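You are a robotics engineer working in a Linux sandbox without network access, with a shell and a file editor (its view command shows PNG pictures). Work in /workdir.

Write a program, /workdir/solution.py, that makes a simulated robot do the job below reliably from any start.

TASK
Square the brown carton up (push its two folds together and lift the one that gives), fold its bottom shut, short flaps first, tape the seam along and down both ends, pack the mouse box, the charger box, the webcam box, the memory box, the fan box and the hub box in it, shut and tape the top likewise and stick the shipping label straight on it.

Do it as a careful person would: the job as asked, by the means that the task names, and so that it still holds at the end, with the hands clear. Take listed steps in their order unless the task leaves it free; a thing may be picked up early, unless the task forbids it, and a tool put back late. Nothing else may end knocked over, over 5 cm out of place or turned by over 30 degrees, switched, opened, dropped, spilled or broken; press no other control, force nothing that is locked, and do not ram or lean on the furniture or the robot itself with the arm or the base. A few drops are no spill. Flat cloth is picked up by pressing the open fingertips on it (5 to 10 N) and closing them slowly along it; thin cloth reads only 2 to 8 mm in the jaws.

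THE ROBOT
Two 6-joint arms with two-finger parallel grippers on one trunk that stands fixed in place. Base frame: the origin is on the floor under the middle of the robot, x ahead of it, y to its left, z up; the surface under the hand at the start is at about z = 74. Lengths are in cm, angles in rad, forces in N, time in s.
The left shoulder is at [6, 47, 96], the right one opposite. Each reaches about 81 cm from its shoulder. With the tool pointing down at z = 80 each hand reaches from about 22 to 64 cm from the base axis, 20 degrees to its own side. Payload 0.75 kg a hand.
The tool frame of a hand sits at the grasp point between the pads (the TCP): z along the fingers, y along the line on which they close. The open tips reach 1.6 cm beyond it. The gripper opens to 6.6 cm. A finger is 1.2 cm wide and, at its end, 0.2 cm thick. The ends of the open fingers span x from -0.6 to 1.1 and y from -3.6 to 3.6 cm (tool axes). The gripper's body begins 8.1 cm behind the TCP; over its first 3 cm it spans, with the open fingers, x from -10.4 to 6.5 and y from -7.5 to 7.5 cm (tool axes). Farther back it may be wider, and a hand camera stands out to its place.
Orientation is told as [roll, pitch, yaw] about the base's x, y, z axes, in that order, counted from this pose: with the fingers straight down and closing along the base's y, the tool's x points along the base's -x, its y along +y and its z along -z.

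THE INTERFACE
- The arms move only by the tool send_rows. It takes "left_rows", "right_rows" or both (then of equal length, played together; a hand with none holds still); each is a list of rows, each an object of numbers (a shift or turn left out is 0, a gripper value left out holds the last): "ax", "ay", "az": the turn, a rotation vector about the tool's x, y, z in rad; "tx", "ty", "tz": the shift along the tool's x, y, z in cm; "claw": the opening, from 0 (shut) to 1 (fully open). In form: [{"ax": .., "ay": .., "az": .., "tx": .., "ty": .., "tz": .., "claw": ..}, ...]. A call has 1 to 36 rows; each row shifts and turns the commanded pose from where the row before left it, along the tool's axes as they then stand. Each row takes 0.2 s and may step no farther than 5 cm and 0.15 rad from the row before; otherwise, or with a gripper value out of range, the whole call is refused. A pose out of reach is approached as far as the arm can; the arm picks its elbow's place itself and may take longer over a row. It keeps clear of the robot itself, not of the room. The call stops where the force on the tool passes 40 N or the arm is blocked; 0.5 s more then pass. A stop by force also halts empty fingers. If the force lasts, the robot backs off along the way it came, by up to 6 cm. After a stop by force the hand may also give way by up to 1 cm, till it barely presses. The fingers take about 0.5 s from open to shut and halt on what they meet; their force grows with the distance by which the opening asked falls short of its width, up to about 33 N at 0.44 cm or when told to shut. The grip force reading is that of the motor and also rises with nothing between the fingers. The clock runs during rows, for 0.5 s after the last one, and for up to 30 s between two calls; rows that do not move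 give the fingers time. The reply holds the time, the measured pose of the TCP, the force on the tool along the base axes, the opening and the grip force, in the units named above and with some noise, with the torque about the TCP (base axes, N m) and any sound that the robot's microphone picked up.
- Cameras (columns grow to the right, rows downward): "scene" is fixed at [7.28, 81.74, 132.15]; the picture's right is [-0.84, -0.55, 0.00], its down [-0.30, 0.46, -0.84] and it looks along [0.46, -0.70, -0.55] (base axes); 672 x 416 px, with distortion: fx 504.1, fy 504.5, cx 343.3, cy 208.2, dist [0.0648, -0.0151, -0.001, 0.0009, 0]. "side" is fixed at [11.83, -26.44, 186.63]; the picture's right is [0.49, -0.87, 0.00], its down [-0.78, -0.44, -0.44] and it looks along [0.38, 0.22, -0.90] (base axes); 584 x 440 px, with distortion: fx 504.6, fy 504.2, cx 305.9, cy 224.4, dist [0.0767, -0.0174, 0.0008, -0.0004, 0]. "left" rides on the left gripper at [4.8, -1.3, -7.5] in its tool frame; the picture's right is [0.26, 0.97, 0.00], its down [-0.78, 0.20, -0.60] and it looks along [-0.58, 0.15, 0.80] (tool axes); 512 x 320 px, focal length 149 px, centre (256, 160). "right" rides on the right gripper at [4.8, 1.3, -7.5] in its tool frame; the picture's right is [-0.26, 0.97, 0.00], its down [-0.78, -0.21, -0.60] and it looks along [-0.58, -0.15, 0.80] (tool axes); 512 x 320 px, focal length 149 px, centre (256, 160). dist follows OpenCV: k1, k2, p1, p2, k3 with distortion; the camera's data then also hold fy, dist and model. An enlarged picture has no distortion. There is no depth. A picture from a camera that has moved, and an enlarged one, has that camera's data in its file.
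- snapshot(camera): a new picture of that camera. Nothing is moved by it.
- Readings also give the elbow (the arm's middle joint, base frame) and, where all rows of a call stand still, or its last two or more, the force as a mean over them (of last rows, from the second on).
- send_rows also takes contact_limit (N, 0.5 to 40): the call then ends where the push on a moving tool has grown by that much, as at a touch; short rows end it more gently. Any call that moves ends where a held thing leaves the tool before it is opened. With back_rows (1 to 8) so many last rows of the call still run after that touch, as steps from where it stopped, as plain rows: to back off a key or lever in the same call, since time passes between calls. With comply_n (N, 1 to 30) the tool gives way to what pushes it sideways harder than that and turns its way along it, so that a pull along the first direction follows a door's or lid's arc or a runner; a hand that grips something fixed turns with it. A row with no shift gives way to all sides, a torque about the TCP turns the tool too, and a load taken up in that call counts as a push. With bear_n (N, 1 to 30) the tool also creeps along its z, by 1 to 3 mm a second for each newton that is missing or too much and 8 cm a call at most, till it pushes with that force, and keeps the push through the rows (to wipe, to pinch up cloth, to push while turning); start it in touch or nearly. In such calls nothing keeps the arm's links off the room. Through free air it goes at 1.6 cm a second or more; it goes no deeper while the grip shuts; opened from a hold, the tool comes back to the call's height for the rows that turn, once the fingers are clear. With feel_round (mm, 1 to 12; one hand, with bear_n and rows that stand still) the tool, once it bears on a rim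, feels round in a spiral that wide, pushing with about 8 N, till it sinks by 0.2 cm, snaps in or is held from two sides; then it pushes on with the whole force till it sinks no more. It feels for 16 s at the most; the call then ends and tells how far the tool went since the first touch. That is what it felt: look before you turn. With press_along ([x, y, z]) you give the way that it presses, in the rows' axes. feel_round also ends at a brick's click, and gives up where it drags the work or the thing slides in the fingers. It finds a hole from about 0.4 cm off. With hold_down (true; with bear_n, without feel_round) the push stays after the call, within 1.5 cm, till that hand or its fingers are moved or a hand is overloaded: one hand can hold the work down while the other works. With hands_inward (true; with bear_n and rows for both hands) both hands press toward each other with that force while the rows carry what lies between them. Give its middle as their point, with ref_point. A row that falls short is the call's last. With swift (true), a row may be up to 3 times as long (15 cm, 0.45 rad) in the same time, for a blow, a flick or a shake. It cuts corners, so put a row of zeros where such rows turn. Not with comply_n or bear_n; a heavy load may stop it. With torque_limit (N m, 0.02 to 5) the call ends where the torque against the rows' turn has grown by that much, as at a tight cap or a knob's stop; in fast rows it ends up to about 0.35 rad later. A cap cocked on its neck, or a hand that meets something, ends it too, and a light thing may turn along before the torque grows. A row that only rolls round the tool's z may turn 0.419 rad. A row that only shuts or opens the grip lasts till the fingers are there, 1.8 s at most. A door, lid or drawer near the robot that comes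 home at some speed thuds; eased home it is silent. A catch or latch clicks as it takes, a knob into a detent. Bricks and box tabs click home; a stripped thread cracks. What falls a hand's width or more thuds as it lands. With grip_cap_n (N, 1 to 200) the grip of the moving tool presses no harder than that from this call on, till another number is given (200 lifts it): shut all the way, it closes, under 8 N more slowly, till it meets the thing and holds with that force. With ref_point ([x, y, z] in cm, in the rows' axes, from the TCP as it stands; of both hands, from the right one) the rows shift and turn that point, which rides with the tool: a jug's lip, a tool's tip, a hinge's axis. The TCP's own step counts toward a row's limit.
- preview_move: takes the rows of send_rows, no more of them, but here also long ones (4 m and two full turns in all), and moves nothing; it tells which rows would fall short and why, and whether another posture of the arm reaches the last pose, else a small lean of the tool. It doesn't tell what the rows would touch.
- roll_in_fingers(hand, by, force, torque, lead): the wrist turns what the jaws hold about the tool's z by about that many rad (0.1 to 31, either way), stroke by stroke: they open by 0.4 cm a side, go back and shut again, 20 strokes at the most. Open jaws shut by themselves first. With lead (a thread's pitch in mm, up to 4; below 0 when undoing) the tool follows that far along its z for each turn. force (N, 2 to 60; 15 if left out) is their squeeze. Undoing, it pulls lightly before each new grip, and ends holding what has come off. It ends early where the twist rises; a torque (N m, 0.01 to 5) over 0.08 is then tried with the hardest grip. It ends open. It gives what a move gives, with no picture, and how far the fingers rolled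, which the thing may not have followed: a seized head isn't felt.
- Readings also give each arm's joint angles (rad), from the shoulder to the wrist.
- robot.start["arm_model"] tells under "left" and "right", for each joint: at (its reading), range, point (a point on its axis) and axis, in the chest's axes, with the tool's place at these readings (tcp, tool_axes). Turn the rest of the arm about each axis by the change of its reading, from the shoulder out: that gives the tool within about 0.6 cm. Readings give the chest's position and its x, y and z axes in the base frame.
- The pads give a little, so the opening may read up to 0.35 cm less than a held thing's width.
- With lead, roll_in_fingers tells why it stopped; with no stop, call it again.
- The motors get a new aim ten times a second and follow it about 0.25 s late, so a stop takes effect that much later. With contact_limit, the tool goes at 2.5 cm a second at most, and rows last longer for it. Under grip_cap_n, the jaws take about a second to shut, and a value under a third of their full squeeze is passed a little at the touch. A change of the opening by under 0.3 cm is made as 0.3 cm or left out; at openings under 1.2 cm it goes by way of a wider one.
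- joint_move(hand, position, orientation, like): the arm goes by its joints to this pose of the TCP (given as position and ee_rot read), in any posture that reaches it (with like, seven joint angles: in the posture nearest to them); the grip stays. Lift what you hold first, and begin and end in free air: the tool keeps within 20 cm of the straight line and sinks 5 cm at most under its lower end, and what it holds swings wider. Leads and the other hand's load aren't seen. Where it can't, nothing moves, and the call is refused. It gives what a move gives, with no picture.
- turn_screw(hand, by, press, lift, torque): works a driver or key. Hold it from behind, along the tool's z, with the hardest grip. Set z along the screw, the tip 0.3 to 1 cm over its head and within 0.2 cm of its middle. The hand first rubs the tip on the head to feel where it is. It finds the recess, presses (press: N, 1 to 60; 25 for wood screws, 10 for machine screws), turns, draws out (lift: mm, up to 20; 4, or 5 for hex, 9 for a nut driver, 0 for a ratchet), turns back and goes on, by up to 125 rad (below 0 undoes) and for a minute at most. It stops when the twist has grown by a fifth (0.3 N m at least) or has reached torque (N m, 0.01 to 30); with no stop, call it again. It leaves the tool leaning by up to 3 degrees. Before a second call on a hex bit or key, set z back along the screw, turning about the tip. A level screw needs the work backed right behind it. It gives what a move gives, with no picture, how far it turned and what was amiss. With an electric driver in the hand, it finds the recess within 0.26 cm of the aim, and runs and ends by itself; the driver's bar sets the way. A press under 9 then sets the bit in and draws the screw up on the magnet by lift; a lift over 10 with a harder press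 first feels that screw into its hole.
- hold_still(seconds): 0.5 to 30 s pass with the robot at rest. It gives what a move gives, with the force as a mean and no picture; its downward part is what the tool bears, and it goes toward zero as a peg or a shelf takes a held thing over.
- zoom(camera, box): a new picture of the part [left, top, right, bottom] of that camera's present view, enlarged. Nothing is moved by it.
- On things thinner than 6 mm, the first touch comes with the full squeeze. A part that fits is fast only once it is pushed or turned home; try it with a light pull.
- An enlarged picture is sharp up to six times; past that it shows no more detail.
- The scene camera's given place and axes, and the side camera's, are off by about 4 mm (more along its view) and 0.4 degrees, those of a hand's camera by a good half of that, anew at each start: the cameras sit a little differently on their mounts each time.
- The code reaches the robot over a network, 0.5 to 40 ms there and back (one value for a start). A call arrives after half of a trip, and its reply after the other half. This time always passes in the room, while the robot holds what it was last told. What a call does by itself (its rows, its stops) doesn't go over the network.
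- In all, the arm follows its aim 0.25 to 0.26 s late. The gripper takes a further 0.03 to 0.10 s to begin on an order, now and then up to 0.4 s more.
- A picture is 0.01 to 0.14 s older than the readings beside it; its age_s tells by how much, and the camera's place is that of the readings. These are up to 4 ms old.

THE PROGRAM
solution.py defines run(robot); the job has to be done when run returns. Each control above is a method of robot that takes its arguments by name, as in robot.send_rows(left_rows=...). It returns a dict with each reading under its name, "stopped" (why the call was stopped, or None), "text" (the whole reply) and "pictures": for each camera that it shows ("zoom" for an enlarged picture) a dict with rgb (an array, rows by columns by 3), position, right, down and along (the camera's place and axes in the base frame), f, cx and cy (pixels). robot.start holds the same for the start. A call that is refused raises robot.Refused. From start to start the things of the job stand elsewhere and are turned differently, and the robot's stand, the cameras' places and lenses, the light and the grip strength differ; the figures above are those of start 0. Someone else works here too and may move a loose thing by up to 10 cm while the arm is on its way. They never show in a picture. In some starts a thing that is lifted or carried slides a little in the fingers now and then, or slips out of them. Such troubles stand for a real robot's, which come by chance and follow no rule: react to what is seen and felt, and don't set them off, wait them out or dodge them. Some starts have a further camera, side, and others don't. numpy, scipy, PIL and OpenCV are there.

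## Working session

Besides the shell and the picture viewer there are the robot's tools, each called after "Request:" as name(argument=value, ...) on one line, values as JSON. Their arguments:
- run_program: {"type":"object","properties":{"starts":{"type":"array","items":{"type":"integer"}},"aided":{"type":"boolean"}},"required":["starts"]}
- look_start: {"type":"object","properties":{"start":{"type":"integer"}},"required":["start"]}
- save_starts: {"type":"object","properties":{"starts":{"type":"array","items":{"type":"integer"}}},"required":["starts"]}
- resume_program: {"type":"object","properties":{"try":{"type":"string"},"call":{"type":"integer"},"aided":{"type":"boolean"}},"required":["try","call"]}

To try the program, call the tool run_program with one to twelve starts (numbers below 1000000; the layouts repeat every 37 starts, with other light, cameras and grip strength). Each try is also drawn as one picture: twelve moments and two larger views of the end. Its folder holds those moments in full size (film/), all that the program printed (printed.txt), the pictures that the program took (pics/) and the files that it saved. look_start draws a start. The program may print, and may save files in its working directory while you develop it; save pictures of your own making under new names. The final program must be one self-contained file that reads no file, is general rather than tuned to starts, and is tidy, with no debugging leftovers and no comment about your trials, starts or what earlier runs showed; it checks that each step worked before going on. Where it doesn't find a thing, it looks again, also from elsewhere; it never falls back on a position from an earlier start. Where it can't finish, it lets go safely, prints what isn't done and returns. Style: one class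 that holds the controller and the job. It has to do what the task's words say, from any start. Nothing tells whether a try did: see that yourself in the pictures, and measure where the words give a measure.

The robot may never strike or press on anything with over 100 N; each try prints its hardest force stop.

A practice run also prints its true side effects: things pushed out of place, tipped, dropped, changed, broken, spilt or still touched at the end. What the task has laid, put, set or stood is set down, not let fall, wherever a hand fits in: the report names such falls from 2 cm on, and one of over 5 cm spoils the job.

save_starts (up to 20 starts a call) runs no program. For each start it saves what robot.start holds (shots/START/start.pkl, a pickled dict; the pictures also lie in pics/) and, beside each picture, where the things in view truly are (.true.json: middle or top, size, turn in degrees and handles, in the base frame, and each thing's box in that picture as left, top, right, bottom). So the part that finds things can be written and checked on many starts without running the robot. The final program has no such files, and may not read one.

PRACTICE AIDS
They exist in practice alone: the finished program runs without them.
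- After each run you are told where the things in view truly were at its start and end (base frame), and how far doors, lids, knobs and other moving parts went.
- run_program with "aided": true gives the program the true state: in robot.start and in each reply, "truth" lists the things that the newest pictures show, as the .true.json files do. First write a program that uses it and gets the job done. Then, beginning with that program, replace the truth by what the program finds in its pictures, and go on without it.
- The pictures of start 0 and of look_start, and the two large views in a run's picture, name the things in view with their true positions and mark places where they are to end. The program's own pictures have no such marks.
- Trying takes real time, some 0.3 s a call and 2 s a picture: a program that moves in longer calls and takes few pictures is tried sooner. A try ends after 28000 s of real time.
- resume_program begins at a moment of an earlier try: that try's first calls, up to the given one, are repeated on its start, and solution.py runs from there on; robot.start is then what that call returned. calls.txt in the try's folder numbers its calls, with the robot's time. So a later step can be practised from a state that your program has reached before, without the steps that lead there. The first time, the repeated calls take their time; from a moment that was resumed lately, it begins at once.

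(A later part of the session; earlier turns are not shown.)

View /workdir/v/m.png

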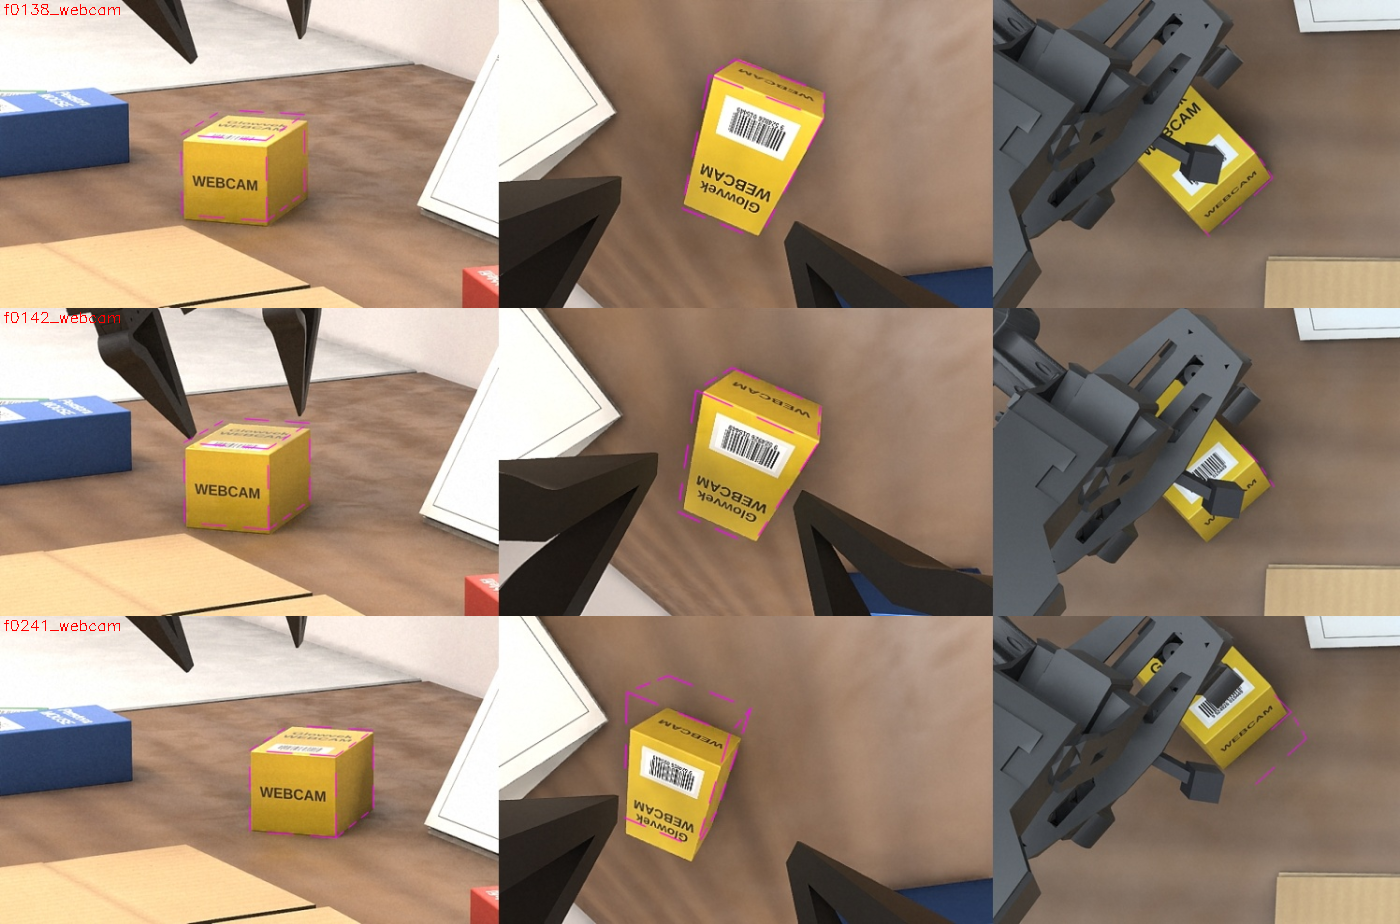

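```bash
cd /workdir && cat x/jl.py && wc -l p/*.py && ls runs | tail -5
```

```text
import sys,glob,pickle
exec(''.join(open(f).read() for f in sorted(glob.glob('/workdir/p/[a-z]_*.py'))))
np.set_printoptions(precision=2,suppress=True,linewidth=170)
R=sys.argv[1]; a,b=map(int,sys.argv[2].split('-'))
err=pickle.load(open(f'runs/{R}/s2.pkl','rb'))[0]['error']
for l in open(f'runs/{R}/joints.txt'):
    w=l.split()
    if a<=int(w[0])<=b:
        v=np.array(w[4:],float); h=w[1]; p,q=forward(h,v[:6],err[h])[0],forward(h,v[6:12],err[h])[0]
        print(w[0],h,w[2],'aim',p[0],'lag',q[0]-p[0],'q',v[:6],'dq',np.degrees(v[6:12]-v[:6]).round(1),'bias',np.degrees(v[18:]).round(1))
   249 p/a_geo.py
    93 p/b_things.py
   344 p/c_see.py
   168 p/d_poses.py
   308 p/e_arms.py
   190 p/f_look.py
   878 p/g_job.py
  2230 total
113_start307
113_start308
113_start309
113_start310
113_start311
```

```bash
cd /workdir && cat p/e_arms.py
```

```text
# ---------------------------------------------------------------- the robot at work

TABLE_TOP = np.array([block((10, -90, 70), (110, 90, TABLE))])
BACKDROP = np.array([block((72, -90, TABLE), (110, 90, 130))])
CARRYING_HEIGHT = 93.
RETRIES = 5


def finger_points(opening):
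    return np.array([(x * (.6 + .29 * back), side * (opening / 2 + outer * (.25 + .27 * back)), TIP - back)
                     for back in (0, 1.2, 2.5, 4, 5.5, 7.1) for x in (-1, 0, 1) for side in (-1, 1)
                     for outer in (0, 1)])


BODY_POINTS = lattice(HAND_BODY, 3.8)


def hand_points(pose, opening):
    return pose[0] + np.vstack([finger_points(opening), BODY_POINTS]) @ pose[1].T


def gap_between(points, solids):
    return distances(points, solids).min(initial=99)


def steps_needed(start, end, speed):
    turned = norm(turn_of(end[1] @ start[1].T))
    return int(max(norm(end[0] - start[0]) / (.2 * speed), turned / min(.12, .012 * speed))) + 1


def straight(start, end, count):
    """Poses in even steps after the start, up to the end."""
    spin = turn_of(end[1] @ start[1].T)
    return [(start[0] + share * (end[0] - start[0]), turn(share * spin) @ start[1])
            for share in np.arange(1, count + 1) / count]


def filled(poses):
    return poses[:1] + [pose for start, end in zip(poses, poses[1:])
                        for pose in straight(start, end, steps_needed(start, end, 15))]


def apart(first, second):
    """How far two poses differ; a tenth of a radian counts as a centimetre."""
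    return max(norm(first[0] - second[0]), 10 * norm(turn_of(first[1] @ second[1].T)))


def lifted(pose, height):
    return at_height(pose[0], height), pose[1]


class Packer:
    """Keeps what is known of the arms, the cameras and the things, and does the job step by step."""

    def __init__(self, robot):
        self.robot, self.reading, self.cameras = robot, robot.start, robot.start['pictures']
        self.error = {camera: np.zeros(len(NO_ERROR) if camera in HANDS else 6) for camera in self.cameras}
        self.mount = {camera: view_of(camera, picture, None, None).told for camera, picture in self.cameras.items()}
        self.arm = {hand: SimpleNamespace(held=None, grasp=None, load=0., way=np.zeros(6)) for hand in HANDS}
        for hand in HANDS:
            self.mount[hand] = compose(inverse(forward(hand, self.joints(hand))[0]), self.mount[hand])
            self.take_over(hand)
        self.things, self.wood, self.tape_on_seam = {}, dict.fromkeys(self.cameras, 255 * WOOD), False
        self.wood_end = self.carton_home = self.gun_home = self.handle_width = self.swing = None
        self.flat_place = self.stand_place = self.tape_place = self.packing_place = None

    # ------------------------------------------------------------ moving

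    def joints(self, hand):
        return np.delete(self.reading[hand + '_joint angles'], 2) * MIRROR[hand]

    def width(self, hand):
        return self.reading[hand + '_width']

    def tool(self, hand, joints):
        return forward(hand, joints, self.error[hand])[0]

    def at(self, hand):
        return self.tool(hand, self.joints(hand))

    def aim(self, hand):
        return self.tool(hand, self.arm[hand].wish)

    def lag(self, hand):
        """How far the tool is kept from its aim."""
        return self.at(hand)[0] - self.aim(hand)[0]

    def take_over(self, hand):
        """Goes on from where the arm is."""
        arm = self.arm[hand]
        arm.wish, arm.bias, arm.synced = self.joints(hand), np.zeros(6), False
        arm.command = forward(hand, arm.wish)[0]

    def heed(self, reading):
        """Takes in the reply to a move."""
        self.reading = reading
        for hand, arm in self.arm.items():
            if arm.held:
                self.things[arm.held].pose = compose(self.at(hand), arm.grasp)
        if reading['stopped'] or 'out of reach' in reading['text']:
            for hand in HANDS:
                self.take_over(hand)
            raise RuntimeError(f"the arm stopped short ({reading['stopped'] or 'out of reach'})")

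    def sync(self, hand):
        """In free air, brings the arm by its joints to the commanded pose that is kept here."""
        arm = self.arm[hand]
        (place, axes), arm.synced = arm.command, False
        with contextlib.suppress(self.robot.Refused):
            self.heed(self.robot.joint_move(hand=hand, position=place.tolist(),
                                            like=np.insert(arm.wish * MIRROR[hand], 2, 0).tolist(),
                                            orientation=Rotation.from_matrix(axes @ DOWNWARD).as_euler('xyz').tolist()))
            arm.synced = True

    def row(self, hand, joints):
        """The row that brings the arm to these joint angles, for all its sag and friction."""
        arm = self.arm[hand]
        sag, friction = sag_and_friction(hand, joints, arm.load)
        arm.way = np.clip(arm.way + 4 * (joints - arm.wish) / friction, -1, 1)
        arm.bias, arm.wish = arm.bias * np.exp(-1.5 * np.abs(joints - arm.wish).max()), joints
        shift, axes = compose(inverse(arm.command), forward(hand, joints - sag + arm.way * friction + arm.bias)[0])
        spin = turn_of(axes)
        share = 1 / max(1, norm(shift) / 4.95, norm(spin) / .148)
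        arm.command = compose(arm.command, (share * shift, turn(share * spin)))
        return dict(zip(('tx', 'ty', 'tz', 'ax', 'ay', 'az'), (share * np.r_[shift, spin]).tolist()))

    def play(self, paths, opening=None):
        """Sends the arms along equally long lists of joint angles."""
        for start in range(0, max(map(len, paths.values())), 36):
            rows = {hand + '_rows': [self.row(hand, joints) for joints in path[start:start + 36]]
                    for hand, path in paths.items()}
            for hand_rows in rows.values() if opening is not None else ():
                hand_rows[0]['claw'] = float(np.clip(opening / FULL_OPENING, 0, 1))
            self.heed(self.robot.send_rows(**rows))

    def wait(self, seconds):
        self.reading = self.robot.hold_still(seconds=seconds)

    def grip(self, hand, opening):
        self.play({hand: [self.arm[hand].wish] * 4}, opening)

    def hold(self, hand, name, load=0.):
        arm = self.arm[hand]
        arm.held, arm.grasp, arm.load = name, compose(inverse(self.at(hand)), self.things[name].pose), load

    def release(self, hand, opening):
        self.arm[hand].held, self.arm[hand].load = None, 0.
        self.grip(hand, opening)

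    def holding(self, hand, pose):
        """The tool pose that gives the held thing this pose."""
        return compose(pose, inverse(self.arm[hand].grasp))

    def settle(self, *hands, within=.2):
        """In free air, trims the command till the tools are at their aims."""
        for _ in range(3):
            astray = [hand for hand in hands if norm(self.lag(hand)) > within
                      or norm(turn_of(self.at(hand)[1].T @ self.aim(hand)[1])) > .015]
            if not astray:
                return
            for hand in astray:
                if norm(self.lag(hand)) > 1.5:
                    raise RuntimeError(f'the {hand} hand is held up')
                arm = self.arm[hand]
                miss = arm.wish - self.joints(hand)
                miss *= np.abs(miss) > .0012
                way = np.where(miss, np.sign(miss), arm.way)
                caution = .3 * (way - arm.way) * sag_and_friction(hand, arm.wish, arm.load)[1]
                arm.bias, arm.way = arm.bias + miss.clip(-.03, .03) - caution, way
            self.play({hand: [self.arm[hand].wish] * 2 for hand in astray})

    def track(self, hand, poses, joints):
        """The joint angles for a run of close poses; None if the arm cannot follow it."""
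        path = [joints]
        for pose in poses:
            path.append(backward(hand, pose, self.error[hand], path[-1]))
            if path[-1] is None or np.abs(path[-1] - path[-2]).max() > .9:
                return None
        return path[1:]

    def posture(self, hand, poses):
        """Joint angles at the first pose from which the arm can go through them all; None if there are none."""
        first = backward(hand, poses[0], self.error[hand], margin=-9)
        if first is None:
            return None
        flipped = np.r_[first[:3], wrap(first[3] + np.pi), -first[4], wrap(first[5] + np.pi)]
        run = filled(poses)
        paths = filter(None, (self.track(hand, run, joints) for joints in (first, flipped)))
        return max(paths, key=lambda path: min(.09, np.min([path - LOWEST, HIGHEST - path])), default=[None])[0]

    def wrist_bend(self, hand, poses):
        """The least bend of the wrist on the way through the poses; far below zero if the arm cannot go there."""
        joints = self.posture(hand, poses)
        return -9 if joints is None else np.abs(self.track(hand, filled(poses), joints))[:, 4].min()

    def move(self, goals, speed=15., frame=(np.zeros(3), np.eye(3))):
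        """Takes the tools through their lists of poses, in straight lines and in step."""
        runs = {hand: [self.aim(hand)] for hand in goals}
        for poses in zip(*goals.values()):
            ends = dict(zip(goals, (compose(frame, pose) for pose in poses)))
            count = max(steps_needed(runs[hand][-1], ends[hand], speed) for hand in goals)
            for hand in goals:
                runs[hand] += straight(runs[hand][-1], ends[hand], count)
        paths = {hand: self.track(hand, run[1:], self.arm[hand].wish) for hand, run in runs.items()}
        if None in paths.values():
            raise RuntimeError('a pose is out of reach')
        self.play(paths)

    def lower(self, hand, goal):
        """Whether the tool gets down to the goal; it goes in short steps, and no farther once it is held up."""
        for pose in straight(self.aim(hand), goal, int(norm(goal[0] - self.aim(hand)[0]) / 1.3) + 1):
            self.move({hand: [pose]}, 6)
            if self.lag(hand)[2] > 1.2:
                return False
        return True

    def solids(self, *without):
        return np.vstack([NOTHING] + [solids_of(item) for name, item in self.things.items() if name not in without])

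    def arm_solids(self, hand):
        return arm_solids(hand, self.joints(hand), self.error[hand], self.width(hand))

    def obstacles(self, hand):
        other = RIGHT if hand == LEFT else LEFT
        return np.vstack([TABLE_TOP, BACKDROP, PLATFORM, self.arm_solids(other), self.solids(self.arm[hand].held)])

    def joint_line(self, hand, start, end):
        """Joint angles in even steps that fit in rows."""
        count = int(np.abs(end - start).max() / .125) + 1
        while True:
            path = list(np.linspace(start, end, count + 1))
            poses = [self.tool(hand, joints) for joints in path]
            worst = max(max(norm(a[0] - b[0]) / 4.2, norm(turn_of(a[1].T @ b[1])) / .125)
                        for a, b in zip(poses, poses[1:]))
            if worst <= 1:
                return path[1:]
            count = int(count * worst) + 1

    def route(self, hand, goal):
        """Joint angles that lead to the goal, clear of all that is known."""
        arm, obstacles = self.arm[hand], self.obstacles(hand)
        carried = [lattice(placed(shape(self.things[arm.held].kind, ())[0], arm.grasp), 3)] if arm.held else []
        local = np.vstack([finger_points(self.width(hand)), BODY_POINTS] + carried)

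        def gaps(joints):
            (place, axes), elbow, wrist, _ = forward(hand, joints, self.error[hand])
            return np.minimum(distances(place + local @ axes.T, obstacles).min(1),
                              distances(np.linspace(elbow, wrist, 7), obstacles).min(1) - 5)

        def above(joints):
            pose = self.tool(hand, joints)
            inward = unit(at_height(SHOULDER[hand] - pose[0], 0))
            ways = 6 * UP, 14 * UP + 4 * inward, 24 * UP + 10 * inward, 8 * UP - 8 * pose[1][:, 2], 10 * UP - 3 * inward
            found = (backward(hand, shifted(pose, way), self.error[hand], joints) for way in ways)
            return [()] + [(tuple(joints),) for joints in found if joints is not None]

        @functools.lru_cache(None)
        def leg(start, end, margin):
            path = self.joint_line(hand, vec(*start), vec(*end))
            return path if all((gaps(joints) >= np.minimum(margin, least)).all() for joints in path) else None

        least = np.minimum(gaps(arm.wish), gaps(goal)) - .3
        middle, dice = (arm.wish + goal) / 2, np.random.default_rng(0)
        scattered = middle - vec(0, .4, 0, 0, 0, 0) + dice.normal(0, .4, (12, 6))
        vias = [PARK * MIRROR[hand], *scattered.clip(LOWEST + .1, HIGHEST - .1)]
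        routes = [(tuple(arm.wish), *out, *via, *back, tuple(goal)) for out, via, back in
                  itertools.product(above(arm.wish), [()] + [(tuple(via),) for via in vias], above(goal))]
        routes.sort(key=lambda stops: norm(np.diff(stops, axis=0) * (2, 2, 2, 1, 1, .5)).sum())
        for margin, stops in itertools.product((3, 1.3, .2), routes):
            if all(leg(*ends, margin) for ends in zip(stops, stops[1:])):
                return [joints for ends in zip(stops, stops[1:]) for joints in leg(*ends, margin)]
        raise RuntimeError('the arm finds no free way')

    def pass_straight_wrist(self, hand, path):
        """Rows steer the wrist badly while it is straight, so the arm goes by its joints there if it can."""
        before = copy.copy(self.arm[hand])
        for joints in path:
            self.row(hand, joints)
        self.sync(hand)
        if not self.arm[hand].synced:
            self.arm[hand] = before
            self.play({hand: path})
            if np.abs(self.joints(hand) - path[-1]).max() > .5:
                self.take_over(hand)
                raise RuntimeError('the arm does not get past its straight wrist')

    def travel(self, hand, goal, opening=None):
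        if np.abs(goal - self.arm[hand].wish).max() > 1e-3 or opening is not None:
            path = self.route(hand, goal) + [goal]
            for bent, part in itertools.groupby(path, lambda joints: joints is goal or abs(joints[4]) > .25):
                if bent:
                    self.play({hand: list(part)}, opening)
                else:
                    self.pass_straight_wrist(hand, list(part))
        if not self.arm[hand].synced:
            self.sync(hand)

    def approach(self, hand, poses, frame=(np.zeros(3), np.eye(3)), opening=None):
        """Travels to the first pose, in a posture from which the others can be followed."""
        goal = self.posture(hand, [compose(frame, pose) for pose in poses])
        if goal is None:
            raise RuntimeError('a pose is out of reach')
        self.travel(hand, goal, opening)

    def park(self, *hands):
        for hand in hands:
            self.travel(hand, PARK * MIRROR[hand])
```

```bash
cd /workdir && sed -n 1,330p p/g_job.py
```

```text
    # ------------------------------------------------------------ the boxes

    def lay_out_work(self):
        """Chooses the places where the carton is opened, stood up, taped and packed, clear of the tape gun.

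        If the gun lies too far left for the arm to hold it out over the carton, it is to move over a little.
        """
        gun, feeder = self.things['gun'], solids_of(self.things['feeder'])
        solids = solids_of(gun)
        edge = corners(solids)[..., 1].max()
        shift = np.clip(edge + 16, 0, min(3.8, gap_between(lattice(solids, 1), feeder) - 1)) if edge > -14.5 else 0
        self.gun_home, edge = shifted(gun.pose, -shift * ACROSS), edge - shift
        self.stand_place, self.tape_place = vec(38.3, max(0, edge + 16), 0), vec(37.6, max(-6, edge + 10), 0)
        self.packing_place = vec(37.5, np.clip(edge + 24, 6, 9.5), 0)
        for y in max(9, edge + 31) + np.arange(10):
            self.flat_place = vec(44.3, y, TABLE), turn(UP * np.radians(-100))
            hand = hand_points(compose(self.flat_place, at_fold(-1, 28.5, .1, .55)), FULL_OPENING)
            if gap_between(hand + shift * ACROSS, solids) > 1:
                break

    def work_room(self):
        """The room that the carton and the left hand need."""
        y = self.flat_place[0][1]
        return np.array([block((0, -90, 70), (110, max(27, y + 16), 99)), block((0, 0, 77), (110, y + 19, 99)),
                         block((28, 0, 78), (44, 47, 99))])

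    def room_for(self, hand, pose, opening, others, spare=.8):
        """How much room the hand has at a box, up to 1 cm; below zero if it cannot get there with reach to spare."""
        farther = shifted(pose, spare * unit(pose[0] - SHOULDER[hand]))
        if self.wrist_bend(hand, [shifted(pose, 8 * UP), shifted(farther, 8 * UP), farther, pose]) < .18:
            return -1
        points = hand_points(pose, opening)
        return min(1, gap_between(points, np.vstack([PLATFORM, others])),
                   points[-len(BODY_POINTS):, 2].min() - TABLE - .5)

    def best_grasp(self, hand, name):
        """The cost, the pose in the box's axes and the opening of the best way to take a box."""
        item, size, others, best = self.things[name], BOXES[name], self.solids(name), (9, None, None)
        for lean, flip in itertools.product(LEANS, range(4)):
            if awkwardness(lean) >= best[0]:
                break
            for shift in {0, -np.sign(lean[0]) * (size[flip % 2] / 2 - 1.6)}:
                way = gripping(size, flip, .5, shift, *lean)
                room = self.room_for(hand, compose(item.pose, way[0]), way[1], others) if way else -1
                cost = awkwardness(lean) + .02 * abs(shift) + 2 * (1 - room)
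                if room > .1 and cost < best[0]:
                    best = cost, *way
        return best

    def packing_grasp(self, name, things):
        """The box's pose, turned so that it can be taken for packing, and how it is taken; None if it cannot."""
        plan, size, names = PACKING[name], BOXES[name], list(PACKING)
        grasp, opening = gripping(size, 2, plan.lift, plan.shift)
        later = names[names.index(name) + 1:] + ['carton']
        others = np.vstack([solids_of(item) for other, item in things.items() if other in later])
        poses = [compose(things[name].pose, (0 * UP, turn(UP * SQUARE * flip)))
                 for flip in range(0, 4, 1 if size[0] == size[1] else 2)]
        rooms = [self.room_for(LEFT, compose(pose, grasp), opening, others) for pose in poses]
        return (poses[np.argmax(rooms)], grasp, opening) if max(rooms) > .4 else None

    def in_the_way(self, name, things):
        points = lattice(solids_of(things[name]), 2)
        return gap_between(points, self.work_room()) < 0 or not self.packing_grasp(name, things)

    def free_places(self, name):
        """Poses on the table where the box is out of the way and can be taken for packing."""
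        size, found = BOXES[name], []
        others = np.vstack([self.solids(name), grown(self.work_room(), -.7)])
        places = grid(vec(46, 48, TABLE + size[2] / 2), 13.5, 18, 1.5).reshape(-1, 3)
        off_wood = np.clip(places[:, 1] + 6 - self.wood_end, 0, 6) * (3 if name == 'charger' else .3)
        for yaw in np.radians(np.arange(0, 180, 30)):
            points = lattice(solids_of(thing(name, 0 * UP, yaw)), 2.5)
            gaps = distances((places[:, None] + points).reshape(-1, 3), others).min(0).reshape(len(places), -1).min(1)
            costs = np.abs(gaps - 2.8) - .04 * np.minimum(places[:, 1], 54) + off_wood
            found += [(cost, place, yaw) for cost, gap, place in zip(costs, gaps, places) if gap > 1.5]
        rest = {other: item for other, item in self.things.items() if other != name}
        settled = [other for other in BOXES if other in rest and not self.in_the_way(other, rest)]
        for _, place, yaw in sorted(found, key=lambda entry: entry[0]):
            things = {**rest, name: thing(name, place, yaw)}
            if all(self.packing_grasp(other, things) for other in [name] + settled):
                yield from ((place, turn(UP * angle)) for angle in (yaw, yaw + np.pi))

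    def handover_places(self, name):
        """Poses on top of the flat carton where the left hand can take over a box from the right one."""
        carton = self.things['carton'].pose
        places = [compose(carton, (vec(u, v, 1.15 + BOXES[name][2] / 2), np.eye(3)))[0] for u in range(0, 17, 2)
                  for v in (-4, 0, 4)]
        for place in sorted(places, key=lambda place: norm(place[:2] - (40, 4))):
            yield from ((place, turn(UP * yaw)) for yaw in np.radians(np.arange(0, 360, 30)))

    def take_box(self, hand, name, grasp, opening):
        frame = self.close_in(hand, name, grasp, opening, 3)
        if self.room_for(hand, compose(frame, grasp), opening, self.solids(name), 0) < -.1:
            raise RuntimeError(f'there is no room for the fingers at the {name} box')
        self.move({hand: [grasp]}, 6, frame)
        if norm(self.lag(hand)) > 1.2:
            raise RuntimeError(f'the fingers do not get round the {name} box')
        self.grip(hand, 0)
        place, axes = compose(inverse(self.at(hand)), frame)
        across = np.abs(axes[1, :2]).argmax()
        if abs(self.width(hand) + .1 - BOXES[name][across]) > .45:
            raise RuntimeError(f'the {name} box is not in the fingers')
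        aligned = turn(np.cross(axes[:, across], ACROSS * np.sign(axes[1, across]))) @ axes
        self.things[name].pose = compose(self.at(hand), (place * (1, 0, 1), aligned))
        self.hold(hand, name, 1.)
        self.move({hand: [shifted(self.aim(hand), 7 * UP)]}, 12)

    def set_box_down(self, hand):
        """Sets the held box down out of the way, or within the reach of the left hand."""
        name = self.arm[hand].held
        opening, others = min(FULL_OPENING, self.width(hand) + 1.5), self.solids(name)
        for place in self.free_places(name) if hand == LEFT else self.handover_places(name):
            pose = self.holding(hand, place)
            if self.room_for(hand, pose, opening, others) > .3:
                break
        else:
            raise RuntimeError(f'there is no free place for the {name} box')
        self.approach(hand, [shifted(pose, 8 * UP), pose])
        self.lower_box(hand, pose)
        self.release(hand, opening)
        self.things[name].pose = place
        self.move({hand: [shifted(pose, 7 * UP)]}, 12)
        self.find(name, [hand])

    def lower_box(self, hand, pose):
        """One that has swung down in the fingers touches early, and is laid over on the end that it touches with."""
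        if self.lower(hand, shifted(pose, 2 * UP)):
            self.settle(hand, within=.3)
        else:
            back = -np.copysign(1, self.arm[hand].grasp[0][0]) * unit(at_height(pose[1][:, 0], 0))
            rise = self.aim(hand)[0][2] - pose[0][2]
            self.move({hand: [shifted(pose, rise * mix(UP, back, angle)) for angle in (.3, .6, .9)]}, 3)
        self.move({hand: [pose]}, 4)

    def lay_flat(self, name):
        """Pushes a box that stands on edge, or leans on another thing, toward the side where there is more room."""
        (place, axes), others = self.things[name].pose, self.solids(name)
        ends = corners(solids_of(self.things[name])).reshape(-1, 3)
        height, way = np.ptp(ends[:, 2]), unit(at_height(axes[:, 2], 0))
        ways = sorted((way, -way), key=lambda way: -gap_between(at_height(place + 5 * way, TABLE + 1)[None], others))
        for way, lean, hand, flip in itertools.product(ways, (0, .3, .6), HANDS, (1, -1)):
            fingers = mix(-UP, unit(at_height(place - SHOULDER[hand], 0)), lean), flip * np.cross(way, UP)
            behind = np.ptp(ends @ way) / 2 + 1.5
            run = [fingertips(at_height(place + along * way, TABLE + rise), *fingers) for along, rise in
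                   ((-behind, height + 4), (-behind, .85 * height), (2.5, .6 * height), (2.5, height + 5))]
            if all(self.room_for(hand, pose, 0, others) > .3 for pose in run[1:3]):
                self.approach(hand, run, opening=0)
                self.settle(hand)
                self.move({hand: run[1:]}, 4)
                self.find_fallen(name, hand)
                return
        raise RuntimeError(f'neither hand can lay the {name} box flat')

    def move_box(self, names):
        """Moves the one of these boxes that is easiest to take; if they are hemmed in, the box nearest to them."""
        points = np.vstack([lattice(solids_of(self.things[name]), 2) for name in names])
        gaps = {name: gap_between(points, solids_of(item)) for name, item in self.things.items() if name in BOXES}
        neighbours = [[name] for name in sorted(gaps, key=gaps.get) if name not in names and gaps[name] < 6]
        for choice, hand in itertools.product([names] + neighbours, HANDS):
            name, (_, grasp, opening) = min(((name, self.best_grasp(hand, name)) for name in choice),
                                            key=lambda entry: entry[1][0])
            if grasp:
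                self.park(*(other for other in HANDS if other != hand))
                self.take_box(hand, name, grasp, opening)
                return self.set_box_down(hand)
        raise RuntimeError(f'neither hand can take the {names[0]} box')

    def make_room(self):
        for _ in range(2 * len(BOXES)):
            names = [name for name in BOXES if self.in_the_way(name, self.things)]
            if not names:
                return self.slide_gun_home()
            self.move_box(names)
        raise RuntimeError('the boxes are still in the way')

    def in_carton(self, name):
        place = compose(inverse(self.things['carton'].pose), self.things[name].pose)[0]
        return (np.abs(place) < (HALF_LENGTH, HALF_WIDTH, SHORT_HINGE - 1)).all()

    def pack(self, name):
        """Sets a box down in the carton. One that has fallen in is set down anew if the fingers can get at it."""
        plan = PACKING[name]
        self.park(RIGHT)
        if self.in_carton(name) and (upset(self.things[name]) or not self.best_grasp(LEFT, name)[1]):
            del self.things[name]
            return
        for _ in BOXES:
            if way := self.packing_grasp(name, self.things):
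                break
            self.move_box([name])
        else:
            raise RuntimeError(f'the {name} box cannot be taken for packing')
        self.things[name].pose, grasp, opening = way
        self.take_box(LEFT, name, grasp, opening)
        carton, planned = self.things['carton'].pose, compose(packed(name), grasp)
        height = CARRYING_HEIGHT - carton[0][2]
        over = lifted(shifted(planned, plan.aside * ACROSS), height)
        entry = vec(over[0][0] / 2, 19, height), over[1]
        self.approach(LEFT, [entry, over, planned], carton)
        carton = self.find('carton', [LEFT]).pose
        self.move({LEFT: [over]}, 15, carton)
        self.gauge(LEFT, vec(.7, .05, .7, .02, .15, .02))
        slid = self.arm[LEFT].grasp[0] - inverse(grasp)[0]
        if norm(slid) > 1.2 or norm(turn_of(self.arm[LEFT].grasp[1] @ grasp[1])) > .2:
            raise RuntimeError(f'the {name} box has slid in the fingers')
        goal = shifted(planned, -planned[1] @ slid)
        above = shifted(goal, (5.6 if plan.aside else 4) * UP)
        self.lower_into_carton(shifted(above, plan.aside * ACROSS))
        self.settle(LEFT, within=.15)
        self.move({LEFT: [above]}, 4, carton)
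        self.lower_into_carton(goal)
        self.release(LEFT, self.width(LEFT) + .9)
        lying = plan.place + (FLOOR + BOXES[name][2] / 2) * UP, turn(UP * heading(plan.way))
        self.things[name].pose = compose(carton, lying)
        if name == 'webcam':
            carton = self.nudge_to_wall(goal, carton)
        self.move({LEFT: [lifted(goal, height)]}, 10, carton)
        self.check_packed(name)
        del self.things[name]
        self.move({LEFT: [entry]}, 15, carton)

    def lower_into_carton(self, pose):
        if not self.lower(LEFT, compose(self.things['carton'].pose, pose)):
            raise RuntimeError(f'the {self.arm[LEFT].held} box does not go down into the carton')

    def nudge_to_wall(self, let_go, carton):
        """Pushes the box that was just let go up to the left wall, which leaves room for a long one beside it."""
        along = (let_go[0] + TIP * let_go[1][:, 2])[0]
        over, beside, pushed = ((vec(along, across, FLOOR + height) - TIP * let_go[1][:, 2], let_go[1])
                                for across, height in ((0, 7), (0, 3.4), (3.2, 3.4)))
        self.move({LEFT: [shifted(let_go, 4 * UP), over]}, 10, carton)
        self.grip(LEFT, 0)
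        carton = self.find('carton', [LEFT]).pose
        self.move({LEFT: [over]}, 10, carton)
        self.settle(LEFT)
        self.move({LEFT: [beside, pushed, shifted(pushed, -ACROSS), over]}, 4, carton)
        return carton

    def check_packed(self, name):
        item = self.things[name]
        views = self.look(item.pose[0], 9, [LEFT])
        if max(search(item, [view], [evidence(view, item, self.solids(name))], 2, [0])[1] for view in views) < .2:
            raise RuntimeError(f'the {name} box does not lie at its place in the carton')

    # ------------------------------------------------------------ squaring the carton up

    def touch(self, hand, frames):
        """A pose of the fingertips on the flat carton that they can keep while it slides through these poses."""
        middle, along = (0, range(-8, 3, 2)) if hand == LEFT else (22, range(20, 25, 2))
        for u, v in sorted(itertools.product(along, range(-10, 11, 2)), key=lambda at: np.hypot(at[0] - middle, at[1])):
            for lean in 0, .1:
                pose = fingertips(vec(u, v, 1.1), mix(-UP, SIDE[hand] * AHEAD, lean), -ACROSS)
                run = [compose(frame, shifted(pose, rise * UP)) for frame in frames for rise in (5, 0)]
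                if min(place[0] for place, _ in run) > min(31, frames[0][0][0]) and self.posture(hand, run) is not None:
                    return pose
        return None

    def drag_carton(self):
        """Slides the flat carton, under the fingertips, to where both hands have room at its folds."""
        for _ in range(5):
            start, end = self.things['carton'].pose, self.flat_place
            askew = norm(turn_of(start[1] @ end[1].T)) > .08
            if norm(start[0] - end[0]) < 1.5 and not askew:
                return
            between = start[0] + (end[0] - start[0]) * ACROSS, start[1]
            ways = [(HANDS, [between, end]), (HANDS, [(start[0], end[1])]),
                    ([LEFT], [between, (end[0] - 5 * AHEAD, start[1])])]
            for hands, frames in ways if askew else [([LEFT], [between, (end[0], start[1])])]:
                touches = {hand: self.touch(hand, [start] + frames) for hand in hands}
                if all(touches.values()):
                    break
            else:
                raise RuntimeError('the flat carton is out of reach')

            def at(rise, *frames):
                return {hand: [compose(frame, shifted(pose, rise * UP)) for frame in frames]
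                        for hand, pose in touches.items()}

            start = self.hover('carton', {hand: [shifted(pose, 5 * UP), pose] for hand, pose in touches.items()}, 3)
            self.move(at(1.5, start), 10)
            self.move(at(-.7, start), 3)
            self.move(at(-.7, *frames), 4)
            self.move(at(5, frames[-1]), 4)
            self.things['carton'].pose = frames[-1]
            self.find('carton', hands)
        raise RuntimeError('the flat carton does not come along')

    def break_open(self):
        """Pushes the two folds together and lifts the right one."""
        self.drag_carton()
        runs = {LEFT: [at_fold(1, -12.5, 7, .35), at_fold(1, -11, .2, .35)],
                RIGHT: [at_fold(-1, 28.5, 7, .55), at_fold(-1, 28.5, .1, .55), under_wall(75)]}
        frame = self.hover('carton', runs, FULL_OPENING)
        self.move({LEFT: [at_fold(1, -12.5, 1, .35)], RIGHT: [at_fold(-1, 28.5, 1, .55)]}, 8, frame)
        self.settle(*HANDS)
        self.move({LEFT: [at_fold(1, -12.3, .3, .35), at_fold(1, -11.2, .35, .35)],
                   RIGHT: [at_fold(-1, 28.1, .4, .55), at_fold(-1, 26.1, .45, .55)]}, 2, frame)
        lift = [at_fold(-1, 25.2, 1.8, .55), at_fold(-1, 24.4, 3.6, .6), under_wall(18, 15.5, 2.2)]
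        self.move({RIGHT: lift}, 2, frame)
        rise = (25, 15, 1.9), (35, 14.5, 1.3), (45, 14, .9), (55, 14, .6), (65, 14, .6), (78, 14, .6)
        self.move({LEFT: [at_fold(1, -11, 1 + angle / 78, max(.35, np.radians(angle - 38))) for angle, _, _ in rise],
                   RIGHT: [under_wall(*step) for step in rise]}, 4, frame)
        frame = shifted(frame, min(0, self.stand_place[1] + 11 - frame[0][1]) * ACROSS)
        self.move({LEFT: [at_fold(1, -11, 2, .7)], RIGHT: [under_wall(*rise[-1])]}, 4, frame)
        self.wait(3)
        self.move({RIGHT: [under_wall(angle, 14) for angle in (60, 45, 30, 21)]}, 5, frame)
        self.move({LEFT: [at_fold(1, -14, 5, .6), at_fold(1, -16, 14, .5)]}, 10, frame)
        self.things['carton'].pose, self.things['carton'].angles[0] = frame, np.radians(58)
        if self.find('carton', HANDS, [0]).angles[0] > np.radians(78):
            raise RuntimeError('neither fold gives')

    def bend_past_square(self, push):
        """Pins the lying carton down, and holds its wall at this angle till the creases have set."""
        frame = self.hover('carton', {LEFT: [pinning(8, 3), pinning(0)]}, 0)
        self.move({LEFT: [pinning(4, 2), pinning(2)]}, 8, frame)
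        self.settle(LEFT, within=.3)
        self.move({LEFT: [pinning(-.2)]}, 3, frame)
        angles = np.linspace(80 - np.degrees(self.things['carton'].angles[0]), push, 16)
        sweep = [under_wall(angles[0], 18)] + [under_wall(angle) for angle in angles]
        self.approach(RIGHT, sweep, frame, FULL_OPENING)
        self.move({RIGHT: sweep}, 8, frame)
        self.wait(10)
        self.move({RIGHT: [under_wall(angle) for angle in np.linspace(push, 60, 10)]}, 8, frame)
        self.move({LEFT: [pinning(2), pinning(6, 3), pinning(20, 3)],
                   RIGHT: [under_wall(55, radius) for radius in (14, 17, 22)]}, 8, frame)
        self.things['carton'].angles[0] = 0

    def square_up(self):
        if self.things['carton'].angles[0] > np.radians(78):
            self.break_open()
```

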